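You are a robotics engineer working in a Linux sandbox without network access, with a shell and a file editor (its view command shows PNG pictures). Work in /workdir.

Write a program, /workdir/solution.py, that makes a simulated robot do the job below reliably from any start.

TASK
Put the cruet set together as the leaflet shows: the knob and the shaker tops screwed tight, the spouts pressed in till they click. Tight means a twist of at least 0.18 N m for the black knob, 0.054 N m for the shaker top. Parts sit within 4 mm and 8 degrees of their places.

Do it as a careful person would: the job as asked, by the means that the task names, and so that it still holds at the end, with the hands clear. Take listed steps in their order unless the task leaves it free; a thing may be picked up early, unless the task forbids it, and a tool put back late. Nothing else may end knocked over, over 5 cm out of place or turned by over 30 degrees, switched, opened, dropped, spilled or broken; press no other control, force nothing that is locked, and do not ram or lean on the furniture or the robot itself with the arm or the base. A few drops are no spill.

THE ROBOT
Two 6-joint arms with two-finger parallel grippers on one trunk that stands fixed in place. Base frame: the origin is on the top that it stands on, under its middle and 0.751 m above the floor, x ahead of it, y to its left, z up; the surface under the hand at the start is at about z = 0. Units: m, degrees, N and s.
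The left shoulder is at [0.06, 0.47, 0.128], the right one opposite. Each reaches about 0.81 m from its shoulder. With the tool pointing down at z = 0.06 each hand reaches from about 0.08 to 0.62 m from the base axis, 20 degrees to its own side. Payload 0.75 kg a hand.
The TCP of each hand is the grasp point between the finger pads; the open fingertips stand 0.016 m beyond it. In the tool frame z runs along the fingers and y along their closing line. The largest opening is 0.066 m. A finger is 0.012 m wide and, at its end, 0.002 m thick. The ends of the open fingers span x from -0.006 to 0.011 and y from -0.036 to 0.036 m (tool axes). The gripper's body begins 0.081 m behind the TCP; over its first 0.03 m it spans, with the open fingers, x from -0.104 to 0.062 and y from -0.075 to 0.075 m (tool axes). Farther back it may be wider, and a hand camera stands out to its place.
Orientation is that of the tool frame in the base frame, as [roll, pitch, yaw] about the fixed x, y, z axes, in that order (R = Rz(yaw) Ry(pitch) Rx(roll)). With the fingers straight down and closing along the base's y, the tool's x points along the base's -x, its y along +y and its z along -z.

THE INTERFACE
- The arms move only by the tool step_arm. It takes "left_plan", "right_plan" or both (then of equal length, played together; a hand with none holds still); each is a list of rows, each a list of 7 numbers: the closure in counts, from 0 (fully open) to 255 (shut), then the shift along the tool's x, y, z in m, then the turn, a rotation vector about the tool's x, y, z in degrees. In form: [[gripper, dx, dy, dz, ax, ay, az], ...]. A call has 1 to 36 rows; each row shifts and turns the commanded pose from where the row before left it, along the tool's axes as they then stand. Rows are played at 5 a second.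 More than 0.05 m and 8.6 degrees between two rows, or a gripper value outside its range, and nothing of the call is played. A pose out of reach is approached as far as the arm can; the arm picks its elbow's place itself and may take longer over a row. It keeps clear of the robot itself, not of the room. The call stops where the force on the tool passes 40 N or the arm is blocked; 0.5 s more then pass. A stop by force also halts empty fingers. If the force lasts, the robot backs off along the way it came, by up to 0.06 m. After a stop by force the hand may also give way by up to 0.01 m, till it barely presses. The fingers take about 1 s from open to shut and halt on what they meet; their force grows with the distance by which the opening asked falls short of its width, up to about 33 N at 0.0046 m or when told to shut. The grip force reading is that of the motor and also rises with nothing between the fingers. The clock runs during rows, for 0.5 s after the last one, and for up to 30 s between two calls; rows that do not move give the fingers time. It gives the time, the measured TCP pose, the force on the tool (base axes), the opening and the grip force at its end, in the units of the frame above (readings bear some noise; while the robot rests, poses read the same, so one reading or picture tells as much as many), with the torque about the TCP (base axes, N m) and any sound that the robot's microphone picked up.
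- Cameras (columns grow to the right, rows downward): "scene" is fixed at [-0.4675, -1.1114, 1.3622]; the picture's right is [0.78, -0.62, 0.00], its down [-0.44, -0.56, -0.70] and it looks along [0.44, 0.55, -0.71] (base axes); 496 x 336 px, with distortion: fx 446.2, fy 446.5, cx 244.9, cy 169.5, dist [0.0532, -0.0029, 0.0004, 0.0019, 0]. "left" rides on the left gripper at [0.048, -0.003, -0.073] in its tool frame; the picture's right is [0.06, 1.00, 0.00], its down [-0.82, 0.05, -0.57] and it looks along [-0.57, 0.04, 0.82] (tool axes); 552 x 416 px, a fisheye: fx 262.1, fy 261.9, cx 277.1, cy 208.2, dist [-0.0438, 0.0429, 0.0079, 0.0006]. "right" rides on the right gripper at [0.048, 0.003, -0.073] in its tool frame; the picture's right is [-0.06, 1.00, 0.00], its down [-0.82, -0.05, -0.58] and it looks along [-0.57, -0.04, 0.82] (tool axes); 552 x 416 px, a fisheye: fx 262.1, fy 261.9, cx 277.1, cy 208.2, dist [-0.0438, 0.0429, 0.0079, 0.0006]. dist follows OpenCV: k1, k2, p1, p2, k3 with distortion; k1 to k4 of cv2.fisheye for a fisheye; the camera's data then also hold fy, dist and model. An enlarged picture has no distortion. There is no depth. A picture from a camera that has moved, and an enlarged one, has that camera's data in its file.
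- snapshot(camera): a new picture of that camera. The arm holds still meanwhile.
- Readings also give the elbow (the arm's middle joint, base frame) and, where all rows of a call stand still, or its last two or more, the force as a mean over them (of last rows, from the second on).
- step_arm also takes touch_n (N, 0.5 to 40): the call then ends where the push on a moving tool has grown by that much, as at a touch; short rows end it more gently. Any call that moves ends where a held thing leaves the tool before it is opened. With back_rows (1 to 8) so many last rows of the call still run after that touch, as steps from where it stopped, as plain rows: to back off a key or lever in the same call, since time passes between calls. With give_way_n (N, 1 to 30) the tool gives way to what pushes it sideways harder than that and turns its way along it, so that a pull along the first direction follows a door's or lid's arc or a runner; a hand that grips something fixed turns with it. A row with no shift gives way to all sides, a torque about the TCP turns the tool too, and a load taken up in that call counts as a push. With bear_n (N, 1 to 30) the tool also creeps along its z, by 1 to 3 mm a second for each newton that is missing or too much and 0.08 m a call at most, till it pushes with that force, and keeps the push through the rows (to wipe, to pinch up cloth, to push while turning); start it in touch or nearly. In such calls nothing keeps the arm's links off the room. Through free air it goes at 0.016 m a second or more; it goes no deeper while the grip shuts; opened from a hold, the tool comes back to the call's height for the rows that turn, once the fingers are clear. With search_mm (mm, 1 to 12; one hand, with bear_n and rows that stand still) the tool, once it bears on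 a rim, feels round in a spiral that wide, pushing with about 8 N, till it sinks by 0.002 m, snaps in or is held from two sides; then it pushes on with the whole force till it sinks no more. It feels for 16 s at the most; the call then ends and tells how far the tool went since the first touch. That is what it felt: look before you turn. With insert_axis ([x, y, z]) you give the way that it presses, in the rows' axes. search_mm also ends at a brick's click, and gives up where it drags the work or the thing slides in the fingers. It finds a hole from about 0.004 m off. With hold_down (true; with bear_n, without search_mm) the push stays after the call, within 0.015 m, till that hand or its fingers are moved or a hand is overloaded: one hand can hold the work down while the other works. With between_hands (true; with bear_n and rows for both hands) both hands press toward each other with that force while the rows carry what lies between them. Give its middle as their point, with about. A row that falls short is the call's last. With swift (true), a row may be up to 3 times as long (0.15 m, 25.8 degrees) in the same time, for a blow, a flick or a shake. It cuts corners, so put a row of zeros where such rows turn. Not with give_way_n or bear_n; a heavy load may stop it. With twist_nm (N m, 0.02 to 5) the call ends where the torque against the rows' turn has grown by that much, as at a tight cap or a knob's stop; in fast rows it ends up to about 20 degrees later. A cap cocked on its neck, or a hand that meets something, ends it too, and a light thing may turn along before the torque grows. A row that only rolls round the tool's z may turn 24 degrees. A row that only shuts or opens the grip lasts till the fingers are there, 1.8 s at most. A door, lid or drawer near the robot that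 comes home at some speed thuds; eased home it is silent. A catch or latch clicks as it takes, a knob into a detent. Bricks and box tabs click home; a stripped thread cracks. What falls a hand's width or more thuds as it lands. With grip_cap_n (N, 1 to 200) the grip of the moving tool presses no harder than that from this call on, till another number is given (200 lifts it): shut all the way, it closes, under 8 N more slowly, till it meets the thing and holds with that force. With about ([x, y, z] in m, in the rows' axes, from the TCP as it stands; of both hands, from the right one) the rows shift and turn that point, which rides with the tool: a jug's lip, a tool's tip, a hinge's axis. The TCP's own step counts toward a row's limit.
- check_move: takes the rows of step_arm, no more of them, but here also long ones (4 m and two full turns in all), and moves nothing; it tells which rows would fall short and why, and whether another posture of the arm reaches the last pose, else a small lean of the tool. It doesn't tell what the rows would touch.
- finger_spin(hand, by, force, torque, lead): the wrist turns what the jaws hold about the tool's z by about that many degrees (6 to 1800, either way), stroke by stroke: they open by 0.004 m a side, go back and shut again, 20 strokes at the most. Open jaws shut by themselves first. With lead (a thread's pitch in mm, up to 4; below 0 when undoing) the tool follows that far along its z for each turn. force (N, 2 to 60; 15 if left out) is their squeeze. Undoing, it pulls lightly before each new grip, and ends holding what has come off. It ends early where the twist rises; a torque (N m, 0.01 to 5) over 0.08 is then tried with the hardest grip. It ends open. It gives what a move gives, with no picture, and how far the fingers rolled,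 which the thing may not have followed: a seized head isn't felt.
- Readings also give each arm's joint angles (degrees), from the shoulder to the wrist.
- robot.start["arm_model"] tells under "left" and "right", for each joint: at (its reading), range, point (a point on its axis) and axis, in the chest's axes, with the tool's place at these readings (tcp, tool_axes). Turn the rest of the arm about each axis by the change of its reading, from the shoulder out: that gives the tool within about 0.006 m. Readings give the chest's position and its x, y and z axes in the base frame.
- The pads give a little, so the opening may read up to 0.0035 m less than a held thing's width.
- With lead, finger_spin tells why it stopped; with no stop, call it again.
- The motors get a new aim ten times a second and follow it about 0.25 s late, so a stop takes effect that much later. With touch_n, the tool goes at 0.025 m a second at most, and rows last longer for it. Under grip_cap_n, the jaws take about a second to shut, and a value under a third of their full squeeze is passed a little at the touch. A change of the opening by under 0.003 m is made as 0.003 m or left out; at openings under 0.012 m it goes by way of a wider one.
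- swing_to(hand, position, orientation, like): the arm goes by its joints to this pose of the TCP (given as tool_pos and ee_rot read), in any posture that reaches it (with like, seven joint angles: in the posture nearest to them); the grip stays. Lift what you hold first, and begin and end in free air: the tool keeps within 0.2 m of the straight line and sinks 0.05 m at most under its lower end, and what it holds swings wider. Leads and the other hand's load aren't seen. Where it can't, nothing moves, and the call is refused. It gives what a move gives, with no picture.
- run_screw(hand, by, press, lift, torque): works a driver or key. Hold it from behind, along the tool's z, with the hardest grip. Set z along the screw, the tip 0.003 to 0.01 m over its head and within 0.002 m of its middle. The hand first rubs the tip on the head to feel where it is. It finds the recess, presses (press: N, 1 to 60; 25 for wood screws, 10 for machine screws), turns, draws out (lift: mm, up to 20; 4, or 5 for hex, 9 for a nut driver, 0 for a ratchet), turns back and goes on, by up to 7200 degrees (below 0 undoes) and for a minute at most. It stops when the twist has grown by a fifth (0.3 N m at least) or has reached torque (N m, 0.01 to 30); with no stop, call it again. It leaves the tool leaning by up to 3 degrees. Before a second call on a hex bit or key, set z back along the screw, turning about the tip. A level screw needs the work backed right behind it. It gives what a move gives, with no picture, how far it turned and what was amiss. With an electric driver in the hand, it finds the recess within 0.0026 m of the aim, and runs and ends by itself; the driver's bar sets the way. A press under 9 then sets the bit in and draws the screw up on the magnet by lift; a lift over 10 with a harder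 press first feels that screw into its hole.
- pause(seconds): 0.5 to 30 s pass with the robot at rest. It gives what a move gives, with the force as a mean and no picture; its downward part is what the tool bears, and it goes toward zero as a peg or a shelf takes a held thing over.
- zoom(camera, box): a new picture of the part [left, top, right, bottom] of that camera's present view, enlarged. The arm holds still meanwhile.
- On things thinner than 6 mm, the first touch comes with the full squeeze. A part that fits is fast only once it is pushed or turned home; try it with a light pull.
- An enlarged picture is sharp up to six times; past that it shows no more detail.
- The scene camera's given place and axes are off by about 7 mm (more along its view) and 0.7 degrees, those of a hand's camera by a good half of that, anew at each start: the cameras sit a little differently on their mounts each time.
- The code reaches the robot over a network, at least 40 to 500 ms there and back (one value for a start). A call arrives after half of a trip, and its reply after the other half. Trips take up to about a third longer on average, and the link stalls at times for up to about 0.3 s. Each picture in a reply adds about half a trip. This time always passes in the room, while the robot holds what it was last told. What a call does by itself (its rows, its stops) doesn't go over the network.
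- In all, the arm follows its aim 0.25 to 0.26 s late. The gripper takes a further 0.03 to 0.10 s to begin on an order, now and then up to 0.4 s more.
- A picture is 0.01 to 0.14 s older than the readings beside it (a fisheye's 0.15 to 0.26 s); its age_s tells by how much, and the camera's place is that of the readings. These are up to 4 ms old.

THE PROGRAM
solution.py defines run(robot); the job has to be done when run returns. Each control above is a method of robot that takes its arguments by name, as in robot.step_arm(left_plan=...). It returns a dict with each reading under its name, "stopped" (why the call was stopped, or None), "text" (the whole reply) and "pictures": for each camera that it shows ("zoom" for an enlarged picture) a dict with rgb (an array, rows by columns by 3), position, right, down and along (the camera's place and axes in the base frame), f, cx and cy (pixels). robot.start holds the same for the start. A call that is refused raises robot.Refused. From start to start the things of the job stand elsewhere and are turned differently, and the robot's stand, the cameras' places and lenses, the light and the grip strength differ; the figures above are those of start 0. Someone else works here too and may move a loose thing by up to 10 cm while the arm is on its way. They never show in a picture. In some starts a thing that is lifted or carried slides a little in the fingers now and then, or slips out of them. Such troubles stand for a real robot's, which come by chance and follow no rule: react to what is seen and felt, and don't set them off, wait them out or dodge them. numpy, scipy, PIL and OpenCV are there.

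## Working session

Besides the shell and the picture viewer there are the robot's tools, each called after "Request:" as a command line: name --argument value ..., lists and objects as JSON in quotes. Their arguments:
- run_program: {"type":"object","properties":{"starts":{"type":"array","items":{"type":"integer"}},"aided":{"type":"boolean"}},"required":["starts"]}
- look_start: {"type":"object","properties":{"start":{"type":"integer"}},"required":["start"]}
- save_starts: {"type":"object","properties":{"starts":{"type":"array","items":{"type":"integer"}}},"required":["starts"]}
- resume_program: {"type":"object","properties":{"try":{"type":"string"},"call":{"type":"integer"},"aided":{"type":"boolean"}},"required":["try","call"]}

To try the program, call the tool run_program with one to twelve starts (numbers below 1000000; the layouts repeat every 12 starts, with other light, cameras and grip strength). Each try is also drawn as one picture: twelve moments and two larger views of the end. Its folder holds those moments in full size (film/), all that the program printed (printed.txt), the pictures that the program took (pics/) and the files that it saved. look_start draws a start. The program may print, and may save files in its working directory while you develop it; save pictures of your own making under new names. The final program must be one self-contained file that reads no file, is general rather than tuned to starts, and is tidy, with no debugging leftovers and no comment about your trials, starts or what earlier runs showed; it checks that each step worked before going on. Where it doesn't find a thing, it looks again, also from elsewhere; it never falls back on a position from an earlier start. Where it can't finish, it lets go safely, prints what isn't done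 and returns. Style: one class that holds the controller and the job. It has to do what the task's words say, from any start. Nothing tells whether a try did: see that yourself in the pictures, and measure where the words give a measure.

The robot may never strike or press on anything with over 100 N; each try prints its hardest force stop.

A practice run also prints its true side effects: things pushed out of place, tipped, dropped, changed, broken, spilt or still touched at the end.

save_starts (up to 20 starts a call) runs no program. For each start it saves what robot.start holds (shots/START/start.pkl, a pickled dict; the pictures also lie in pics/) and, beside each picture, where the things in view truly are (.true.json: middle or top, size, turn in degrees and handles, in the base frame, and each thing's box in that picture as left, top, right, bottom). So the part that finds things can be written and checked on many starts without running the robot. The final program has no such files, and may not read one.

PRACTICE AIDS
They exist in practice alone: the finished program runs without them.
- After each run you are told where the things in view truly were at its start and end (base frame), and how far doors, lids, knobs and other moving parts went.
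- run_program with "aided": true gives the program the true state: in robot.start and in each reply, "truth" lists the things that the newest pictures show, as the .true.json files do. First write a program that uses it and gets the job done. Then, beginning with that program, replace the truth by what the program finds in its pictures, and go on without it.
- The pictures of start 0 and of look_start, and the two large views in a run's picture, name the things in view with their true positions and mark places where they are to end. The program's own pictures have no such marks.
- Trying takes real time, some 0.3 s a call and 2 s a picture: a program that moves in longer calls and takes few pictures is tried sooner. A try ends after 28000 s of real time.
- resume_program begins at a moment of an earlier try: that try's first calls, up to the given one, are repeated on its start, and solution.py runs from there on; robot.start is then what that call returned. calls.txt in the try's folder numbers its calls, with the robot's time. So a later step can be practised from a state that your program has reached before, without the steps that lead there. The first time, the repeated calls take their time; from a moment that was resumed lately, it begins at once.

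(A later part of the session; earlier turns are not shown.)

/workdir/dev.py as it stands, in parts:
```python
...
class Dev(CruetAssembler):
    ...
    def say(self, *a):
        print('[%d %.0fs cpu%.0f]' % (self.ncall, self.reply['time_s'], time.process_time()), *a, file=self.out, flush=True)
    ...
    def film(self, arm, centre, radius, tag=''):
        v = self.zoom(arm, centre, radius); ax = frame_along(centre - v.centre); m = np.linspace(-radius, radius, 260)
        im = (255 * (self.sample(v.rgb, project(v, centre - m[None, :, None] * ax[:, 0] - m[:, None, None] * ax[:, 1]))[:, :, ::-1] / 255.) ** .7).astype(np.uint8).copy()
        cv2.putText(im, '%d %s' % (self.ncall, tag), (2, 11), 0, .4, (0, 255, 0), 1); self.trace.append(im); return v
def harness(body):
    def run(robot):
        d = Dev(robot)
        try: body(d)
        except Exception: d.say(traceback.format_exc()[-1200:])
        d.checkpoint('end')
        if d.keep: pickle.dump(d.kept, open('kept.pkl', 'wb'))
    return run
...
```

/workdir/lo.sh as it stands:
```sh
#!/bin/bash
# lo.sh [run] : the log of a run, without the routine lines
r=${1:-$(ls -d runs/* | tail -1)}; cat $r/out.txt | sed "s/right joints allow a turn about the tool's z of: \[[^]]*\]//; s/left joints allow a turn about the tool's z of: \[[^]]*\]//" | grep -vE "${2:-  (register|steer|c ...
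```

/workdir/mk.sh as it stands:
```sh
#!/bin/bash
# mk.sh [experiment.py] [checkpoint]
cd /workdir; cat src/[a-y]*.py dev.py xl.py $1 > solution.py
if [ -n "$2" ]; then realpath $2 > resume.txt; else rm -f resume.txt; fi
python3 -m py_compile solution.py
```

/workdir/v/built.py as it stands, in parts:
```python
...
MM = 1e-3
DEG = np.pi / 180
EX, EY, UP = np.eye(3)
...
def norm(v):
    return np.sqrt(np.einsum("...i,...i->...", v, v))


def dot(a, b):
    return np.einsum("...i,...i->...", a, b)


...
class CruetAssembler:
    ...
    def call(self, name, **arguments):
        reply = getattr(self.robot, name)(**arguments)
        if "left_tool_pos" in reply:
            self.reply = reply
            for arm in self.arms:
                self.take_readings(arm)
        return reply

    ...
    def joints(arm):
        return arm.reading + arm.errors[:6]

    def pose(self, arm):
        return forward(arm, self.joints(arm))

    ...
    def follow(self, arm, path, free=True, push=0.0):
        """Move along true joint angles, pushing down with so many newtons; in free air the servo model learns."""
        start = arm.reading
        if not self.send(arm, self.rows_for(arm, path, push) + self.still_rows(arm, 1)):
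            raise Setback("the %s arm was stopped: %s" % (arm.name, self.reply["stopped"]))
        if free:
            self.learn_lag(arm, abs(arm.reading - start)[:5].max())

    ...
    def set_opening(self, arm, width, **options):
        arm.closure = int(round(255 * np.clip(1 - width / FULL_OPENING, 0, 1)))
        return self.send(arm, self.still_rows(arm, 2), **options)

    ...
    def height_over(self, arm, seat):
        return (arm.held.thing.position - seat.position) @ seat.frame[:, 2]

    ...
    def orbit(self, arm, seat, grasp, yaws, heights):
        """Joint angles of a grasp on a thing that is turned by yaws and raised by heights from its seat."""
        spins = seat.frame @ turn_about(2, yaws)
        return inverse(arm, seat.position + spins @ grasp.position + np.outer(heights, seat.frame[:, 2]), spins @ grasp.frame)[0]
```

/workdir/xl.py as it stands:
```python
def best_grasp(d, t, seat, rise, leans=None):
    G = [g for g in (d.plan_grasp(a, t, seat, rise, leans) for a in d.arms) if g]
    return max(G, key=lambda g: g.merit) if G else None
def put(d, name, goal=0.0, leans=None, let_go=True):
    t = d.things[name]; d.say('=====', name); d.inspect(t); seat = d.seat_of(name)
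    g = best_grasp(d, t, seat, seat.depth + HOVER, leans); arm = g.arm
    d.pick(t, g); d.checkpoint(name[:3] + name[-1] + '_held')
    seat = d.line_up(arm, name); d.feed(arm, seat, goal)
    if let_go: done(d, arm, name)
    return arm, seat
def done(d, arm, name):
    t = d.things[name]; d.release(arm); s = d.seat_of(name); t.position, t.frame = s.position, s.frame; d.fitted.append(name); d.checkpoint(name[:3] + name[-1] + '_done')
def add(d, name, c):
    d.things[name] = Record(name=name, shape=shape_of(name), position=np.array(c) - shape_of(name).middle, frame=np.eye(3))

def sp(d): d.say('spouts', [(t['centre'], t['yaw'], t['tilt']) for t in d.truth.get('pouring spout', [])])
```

```bash
cd /workdir && ./lo.sh
```

```text
[536 978s cpu0] ===== top 1
[540 985s cpu1]    inspect top merit 0.61 sup 0.71 tint 0.75 d [-0.29 -0.32  1.52] tilt 1.4
[540 985s cpu1] pick top 1 left lean 30 h 12 touch 6 merit 2.31 z [-0.34 -0.36 -0.87]
[549 1002s cpu2]   width 32.7 force 19.2
[553 1008s cpu2]    sight_in top sup 0.84 n 49 d [-2.93 -1.27  0.37] rot [ 0.11  0.09 -0.  ] sh [0.1] sd [0.38 0.79 0.94]
[555 1016s cpu3]    sight_in top sup 0.84 n 92 d [-2.78 -0.58  1.08] rot [-0.03 -0.47  0.  ] sh [0.7 0.5] sd [0.27 0.31 0.32]
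[557 1018s cpu3]   lower to 8.5 short -0.3 off [-0.04  0.04] F [0.5, -1.6, 1.8]
[558 1020s cpu3]   lower to 4.0 short 2.6 off [ 0.43 -0.98] F [0.2, 2.3, 8.6]
[559 1023s cpu3]   circle 1.0 at 4.0 short 2.5 off [ 0.38 -0.56] F [-0.3, 1.3, 1.6]
[560 1023s cpu3] [([0.014, 0.081], -14.0, 0)]
[560 1023s cpu3] 510.0 355.0 360.0
[566 1035s cpu3] turned 48 read 5.0 lag -0.06 T [-0.05, -0.03, 0.05] F [1.0, -5.1, 0.2] [-0.66 -0.39] [([0.014, 0.082], -18.0, 1)]
[567 1038s cpu3] turned 96 read 5.1 lag -0.16 T [0.09, 0.01, -0.05] F [0.8, -3.6, 0.7] [-2.71 -0.45] [([0.014, 0.082], -22.0, 2)]
[568 1040s cpu3] turned 144 read 4.5 lag -0.03 T [-0.15, -0.14, -0.03] F [-1.6, 0.1, -0.2] [-2.69  0.37] [([0.014, 0.083], -26.0, 3)]
[569 1042s cpu3] turned 155 read 4.6 lag 0.06 T [-0.03, -0.06, 0.01] F [-1.3, -0.4, 0.9] [-2.25  0.44] [([0.014, 0.083], -28.0, 3)]
[575 1054s cpu3] turned 203 read 5.7 lag 0.02 T [-0.11, -0.1, 0.04] F [2.9, -6.3, -0.3] [ 0.21 -0.35] [([0.014, 0.081], -31.0, 0)]
[576 1056s cpu3] turned 251 read 6.3 lag 0.23 T [0.02, -0.06, -0.01] F [1.1, -6.2, 1.5] [-2.38 -1.16] [([0.014, 0.083], -32.0, 4)]
[577 1059s cpu3] turned 299 read 5.8 lag 0.72 T [0.01, -0.08, 0.02] F [-2.2, 0.9, 3.6] [-2.58 -1.12] [([0.014, 0.083], -35.0, 4)]
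[578 1060s cpu3] turned 310 read 5.7 lag -0.17 T [-0.06, -0.03, 0.0] F [-1.0, -1.6, 2.1] [-2.31 -0.99] [([0.014, 0.083], -36.0, 4)]
[584 1072s cpu3] turned 358 read 5.6 lag 0.22 T [-0.02, -0.04, 0.06] F [1.7, -4.5, 0.7] [-0.54 -0.42] [([0.014, 0.082], -39.0, 1)]
[585 1075s cpu3] turned 406 read 6.2 lag -0.85 T [0.0, -0.06, -0.01] F [0.7, -4.4, 0.8] [-2.71 -0.12] [([0.014, 0.084], -41.0, 5)]
[586 1078s cpu3] turned 454 read 5.6 lag 0.22 T [-0.11, -0.11, 0.03] F [-2.3, -0.8, 1.8] [-3.32  0.14] [([0.013, 0.084], -47.0, 5)]
[587 1079s cpu3] turned 465 read 5.5 lag 0.44 T [-0.16, -0.12, 0.09] F [-1.3, -0.3, 0.9] [-3.03  0.11] [([0.013, 0.084], -49.0, 5)]
[593 1091s cpu3] turned 513 read 5.9 lag 0.38 T [0.01, 0.06, 0.08] F [-0.1, -2.9, 2.4] [-0.21 -0.27] [([0.014, 0.081], -50.0, 0)]
[594 1093s cpu3] turned 561 read 6.3 lag -0.07 T [0.03, -0.03, 0.0] F [1.6, -4.6, 0.4] [-2.63 -0.77] [([0.014, 0.083], -50.0, 3)]
[595 1096s cpu3] turned 609 read 5.7 lag -0.14 T [-0.09, -0.08, 0.08] F [-0.7, -0.6, 1.8] [-1.71 -0.88] [([0.013, 0.083], -52.0, 4)]
[596 1097s cpu3] turned 620 read 5.6 lag -0.06 T [-0.09, -0.15, 0.07] F [-1.4, -0.2, 1.9] [-2.04 -0.78] [([0.014, 0.083], -53.0, 4)]
[602 1109s cpu4] turned 668 read 5.7 lag 0.34 T [-0.11, 0.02, 0.08] F [1.2, -3.6, 2.4] [-0.56 -0.82] [([0.014, 0.082], -52.0, 1)]
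[603 1112s cpu4] turned 716 read 5.6 lag -0.27 T [0.07, -0.05, 0.0] F [0.8, -5.0, 0.9] [-1.63 -1.49] [([0.014, 0.082], -51.0, 1)]
[604 1115s cpu4] turned 764 read 5.3 lag 0.61 T [-0.07, -0.08, 0.11] F [-0.3, -0.4, 1.6] [-2.99 -1.49] [([0.014, 0.083], -65.0, 2)]
[605 1116s cpu4] turned 775 read 5.2 lag 0.59 T [0.0, -0.05, 0.08] F [-2.6, -0.2, 2.8] [-3.15 -1.57] [([0.014, 0.083], -75.0, 3)]
[611 1128s cpu4] turned 823 read 4.6 lag 0.53 T [-0.1, 0.0, 0.11] F [0.5, -4.0, 1.7] [-1.16 -0.32] [([0.014, 0.082], -122.0, 2)]
[612 1130s cpu4] turned 871 read 4.7 lag -0.39 T [-0.09, -0.06, 0.04] F [0.9, -4.0, 2.2] [-1.37 -0.65] [([0.014, 0.083], -170.0, 3)]
[613 1133s cpu4] turned 919 read 4.3 lag 0.14 T [0.01, -0.06, 0.08] F [-1.0, 1.5, 2.7] [-1.8  -1.31] [([0.014, 0.083], 143.0, 4)]
[614 1134s cpu4] turned 930 read 4.4 lag -0.20 T [-0.09, -0.1, 0.06] F [-1.9, -0.9, 0.9] [-2.59 -1.35] [([0.014, 0.083], 132.0, 3)]
[620 1146s cpu4] turned 978 read 4.9 lag 0.16 T [-0.05, 0.04, 0.05] F [-0.3, -3.5, 0.2] [-1.17 -1.05] [([0.014, 0.083], 84.0, 3)]
[621 1149s cpu4] turned 1026 read 5.0 lag 0.48 T [0.05, 0.07, 0.0] F [0.2, -3.3, 1.3] [-2.62 -0.93] [([0.014, 0.083], 36.0, 3)]
[622 1152s cpu4] turned 1074 read 4.8 lag 0.13 T [0.01, 0.02, 0.05] F [-1.1, 1.6, 2.0] [-2.81 -0.55] [([0.014, 0.083], -12.0, 3)]
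[623 1153s cpu4] turned 1085 read 4.6 lag 0.61 T [-0.05, -0.01, 0.04] F [-2.3, 2.4, 1.3] [-2.5  -0.04] [([0.014, 0.083], -23.0, 3)]
[629 1165s cpu4] turned 1133 read 5.5 lag 0.29 T [0.11, 0.05, 0.12] F [0.2, -2.9, 2.0] [-0.72 -0.64] [([0.014, 0.081], -71.0, 0)]
[630 1168s cpu4] turned 1181 read 5.7 lag -0.18 T [0.0, -0.08, 0.05] F [0.1, -2.6, 3.4] [-0.8  -1.57] [([0.014, 0.081], -119.0, 0)]
[631 1170s cpu4] turned 1229 read 5.6 lag 0.32 T [-0.08, -0.09, 0.06] F [-1.4, -0.3, 3.1] [-2.62 -2.18] [([0.014, 0.081], -167.0, 1)]
[632 1172s cpu4] turned 1240 read 5.3 lag 0.43 T [-0.06, -0.09, 0.07] F [-2.5, 1.2, 2.6] [-2.69 -2.04] [([0.014, 0.081], -177.0, 0)]
[638 1184s cpu4] turned 1288 read 5.1 lag 0.13 T [0.0, 0.01, 0.08] F [0.5, -4.1, 2.0] [-0.88 -0.8 ] [([0.014, 0.083], 135.0, 3)]
[639 1186s cpu4] turned 1336 read 5.0 lag 0.65 T [0.08, 0.12, 0.02] F [-0.4, -3.0, 3.4] [-2.03 -2.53] [([0.014, 0.083], 87.0, 3)]
[640 1189s cpu4] turned 1384 read 4.5 lag 0.87 T [-0.01, 0.08, 0.07] F [-2.3, 1.4, 1.6] [-3.15 -0.88] [([0.014, 0.083], 40.0, 3)]
[641 1190s cpu4] turned 1395 read 4.4 lag 0.95 T [0.02, 0.04, 0.04] F [-2.8, 2.1, 1.3] [-3.02 -1.17] [([0.014, 0.083], 29.0, 2)]
[647 1202s cpu4] turned 1443 read 4.3 lag 0.04 T [0.0, 0.02, 0.02] F [-0.1, -3.1, 2.0] [-0.07 -1.05] [([0.014, 0.082], -21.0, 2)]
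[648 1205s cpu4] turned 1491 read 4.8 lag 0.22 T [0.0, 0.1, 0.02] F [-0.2, -4.3, 2.4] [-2.5  -1.94] [([0.014, 0.083], -69.0, 3)]
[649 1208s cpu4] turned 1539 read 4.0 lag 0.52 T [-0.04, -0.05, 0.09] F [-1.2, 0.7, 3.4] [-3.01 -1.4 ] [([0.014, 0.082], -117.0, 2)]
[650 1209s cpu4] turned 1550 read 3.8 lag 0.59 T [-0.13, -0.08, 0.07] F [-2.4, -0.9, 0.7] [-3.65 -1.75] [([0.014, 0.082], -127.0, 1)]
[656 1221s cpu4] turned 1598 read 3.6 lag 0.29 T [-0.05, 0.06, 0.08] F [0.2, -4.1, 2.2] [-1.42 -1.82] [([0.014, 0.082], -175.0, 2)]
[657 1224s cpu4] turned 1646 read 3.5 lag 0.32 T [0.09, 0.05, 0.01] F [0.6, -4.2, 1.9] [-2.08 -0.66] [([0.014, 0.083], 138.0, 3)]
[658 1226s cpu4] turned 1694 read 3.1 lag 0.60 T [-0.02, -0.1, 0.11] F [-1.9, -0.9, 2.6] [-3.22 -1.86] [([0.014, 0.082], 90.0, 1)]
[659 1228s cpu4] turned 1705 read 3.0 lag 0.25 T [-0.1, -0.08, 0.09] F [-2.1, 0.1, 1.3] [-3.5  -2.24] [([0.014, 0.081], 79.0, 1)]
ck_0549_top1_held.pkl ck_0557_top_on.pkl ck_0565_regrip0.pkl ck_0574_regrip1.pkl ck_0583_regrip2.pkl ck_0592_regrip3.pkl ck_0601_regrip4.pkl ck_0610_regrip5.pkl ck_0619_regrip6.pkl ck_0628_regrip7.pkl ck_0637_regrip8.pkl ck_0646_regrip9.pkl ck_0655_regrip10.pkl ck_0664_end.pkl ck_0664_regrip11.pkl 
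```

View /workdir/runs/030_start0/trace0.jpg

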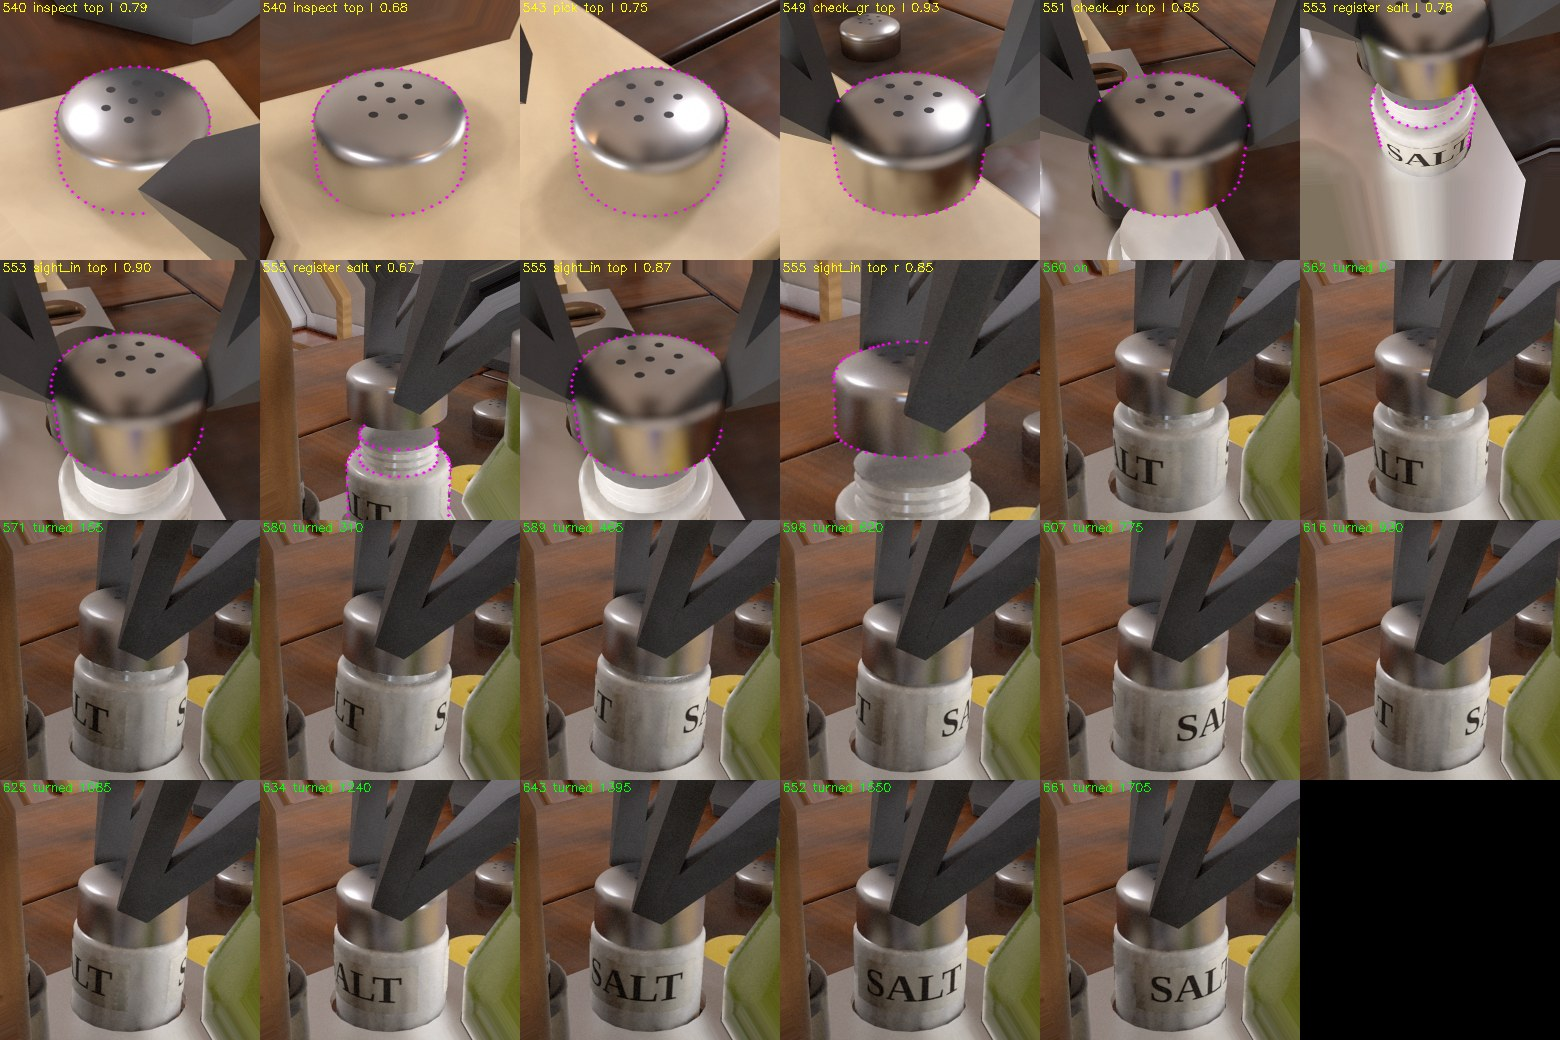

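```bash
cd /workdir && cat > x4.py <<'E'
def body(d):
    arm = d.arms[0]; seat = d.seat; t = arm.held.thing; g = d.g; c = seat.position + .005 * UP
    def T(): return [(u['yaw'], u['tilt'], u['centre']) for n in ('shaker top', 'salt caster') for u in d.truth.get(n, []) if norm(np.array(u['centre'][:2]) - (.229, .092)) < .02]
    hi, lo = 510 * DEG, 355 * DEG; yaw = hi; tq = arm.name + '_ft_torque'; h = d.height_over(arm, seat) - .002
    for push in (-1, 3, 8, 14, 20, 27):
        if push < 0: d.set_opening(arm, g.width + .008)
        tw, off, lag = [], [], []
        if push > 0: d.follow(arm, d.orbit(arm, seat, g, yaw + np.zeros(int(push / 2.5) + 1), h + np.zeros(int(push / 2.5) + 1)), free=False, push=push)
        while yaw > lo + 20 * DEG:
            y = yaw - 14 * DEG * np.arange(1, 4) / 3; yaw = y[-1]
            d.follow(arm, d.orbit(arm, seat, g, y, h + 0 * y), free=False, push=max(push, 0))
            tw.append(-np.dot(d.reply[tq], d.pose(arm)[1][:, 2])); off.append(norm((t.position - seat.position)[:2])); lag.append((arm.command - arm.reading)[5] / DEG)
        d.say('push', push, 'twist', np.array(tw), 'mean %.3f' % np.mean(tw), 'lag %.2f' % np.mean(lag), 'off %.1f' % (max(off) / MM), 'h %.1f' % (d.height_over(arm, seat) / MM), d.reply[arm.name + '_ft_force'])
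        d.follow(arm, [d.joints(arm)] * 6, free=False); d.film(arm.other, c, .04, 'push %.0f' % push)
        d.set_opening(arm, g.width + .008); y = np.linspace(yaw, hi, int((hi - yaw) / DEG / 7) + 2)[1:]; yaw = hi
        d.follow(arm, d.orbit(arm, seat, g, y, h + 0 * y)); d.call('snapshot', camera='scene'); d.call('snapshot', camera='left'); d.say(T()); d.set_opening(arm, 0)
run = harness(body)
E
./mk.sh x4.py runs/030_start0/ck_0619_regrip6.pkl
```

```text
(no output)
```

Request:
resume_program --try "030_start0" --call 619 --aided true

```text
start 0: the program ran to its end; ended at 1304 s after 108 calls; force stops 0; side effects: cruet top0 is still touched; picture: runs/031_start0/film.png
truly, at the start (base frame, m): cruet stand middle [0.282, 0.007, 0.091], turned -92.0 degrees; holed rack middle [0.376, 0.29, 0.036], turned -90.0 degrees; wooden stem middle [0.274, 0.39, 0.058], turned -90.0 degrees; white collar middle [0.269, 0.325, 0.015], turned -90.0 degrees; oil bottle middle [0.419, -0.165, 0.064], turned 56.0 degrees; vinegar bottle middle [0.437, -0.453, 0.022], turned -177.0 degrees; salt caster middle [0.339, -0.18, 0.044], turned -75.0 degrees; pepper caster middle [0.324, -0.256, 0.044], turned 153.0 degrees; sugar caster middle [0.12, -0.344, 0.018], turned -87.0 degrees; mustard pot middle [0.49, -0.246, 0.018], turned -88.0 degrees; blue liner middle [0.257, 0.211, 0.037], turned 113.0 degrees; mustard lid middle [0.205, 0.168, 0.018], turned -93.0 degrees; mustard dipper middle [0.219, -0.34, 0.05], turned -90.0 degrees; black knob middle [0.269, 0.26, 0.027], turned -90.0 degrees; pouring spout middle [0.285, -0.339, 0.022], turned -114.0 degrees; pouring spout middle [0.251, -0.241, 0.022], turned 102.0 degrees
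truly, at the end (base frame, m): cruet stand middle [0.259, 0.013, 0.091], turned -96.0 degrees; holed rack middle [0.259, 0.013, 0.04], turned -95.0 degrees; wooden stem middle [0.27, 0.012, 0.113], turned 153.0 degrees; white collar middle [0.271, 0.012, 0.166], turned -80.0 degrees; oil bottle middle [0.298, 0.081, 0.068], turned -5.0 degrees; vinegar bottle middle [0.287, -0.061, 0.068], turned -151.0 degrees; salt caster middle [0.228, 0.093, 0.049], turned -159.0 degrees; pepper caster middle [0.223, 0.043, 0.048], turned 47.0 degrees; sugar caster middle [0.12, -0.344, 0.018], turned -87.0 degrees; mustard pot middle [0.49, -0.246, 0.018], turned -88.0 degrees; blue liner middle [0.257, 0.211, 0.037], turned 114.0 degrees; mustard lid middle [0.205, 0.168, 0.018], turned -93.0 degrees; black knob middle [0.271, 0.012, 0.188], turned -134.0 degrees; pouring spout middle [0.298, 0.081, 0.134], turned -139.0 degrees; pouring spout middle [0.287, -0.061, 0.134], turned -39.0 degrees; shaker top middle [0.229, 0.091, 0.082], turned 144.0 degrees
```

```bash
cd /workdir && ./lo.sh
```

```text
[630 1159s cpu1] push -1 twist [ 0.04  0.01  0.01  0.02 -0.03  0.01 -0.02 -0.02 -0.03 -0.04] mean -0.003 lag -0.29 off 1.3 h 2.9 [-1.5, 2.5, -0.3]
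[636 1168s cpu1] [(131.0, 1, [0.227, 0.092, 0.048])]
[648 1185s cpu1] push 3 twist [0.04 0.1  0.09 0.05 0.1  0.05 0.02 0.   0.04 0.07] mean 0.058 lag 0.24 off 3.9 h 3.1 [-2.2, 0.4, 2.3]
[654 1194s cpu1] [(-10.0, 0, [0.227, 0.092, 0.048])]
[666 1212s cpu1] push 8 twist [0.1  0.04 0.07 0.1  0.1  0.09 0.06 0.03 0.07 0.07] mean 0.074 lag 0.35 off 2.7 h 2.2 [-0.2, -2.8, 2.9]
[672 1220s cpu1] [(-143.0, 2, [0.227, 0.092, 0.048])]
[684 1238s cpu1] push 14 twist [0.17 0.19 0.16 0.19 0.15 0.14 0.09 0.04 0.05 0.1 ] mean 0.127 lag 0.54 off 3.0 h -2.3 [-0.8, -4.2, 7.4]
[690 1247s cpu1] [(90.0, 1, [0.227, 0.094, 0.048])]
[702 1266s cpu1] push 20 twist [0.14 0.18 0.27 0.24 0.22 0.1  0.09 0.17 0.19 0.08] mean 0.169 lag 0.88 off 4.3 h -5.2 [-1.1, -3.3, 13.3]
[708 1274s cpu1] [(-40.0, 0, [0.227, 0.094, 0.048])]
[720 1294s cpu1] push 27 twist [0.18 0.29 0.33 0.32 0.26 0.26 0.19 0.14 0.15 0.02] mean 0.213 lag 1.14 off 5.4 h -5.6 [-0.1, -1.8, 20.5]
[726 1302s cpu1] [(-159.0, 1, [0.227, 0.094, 0.048])]
ck_0727_end.pkl 
```

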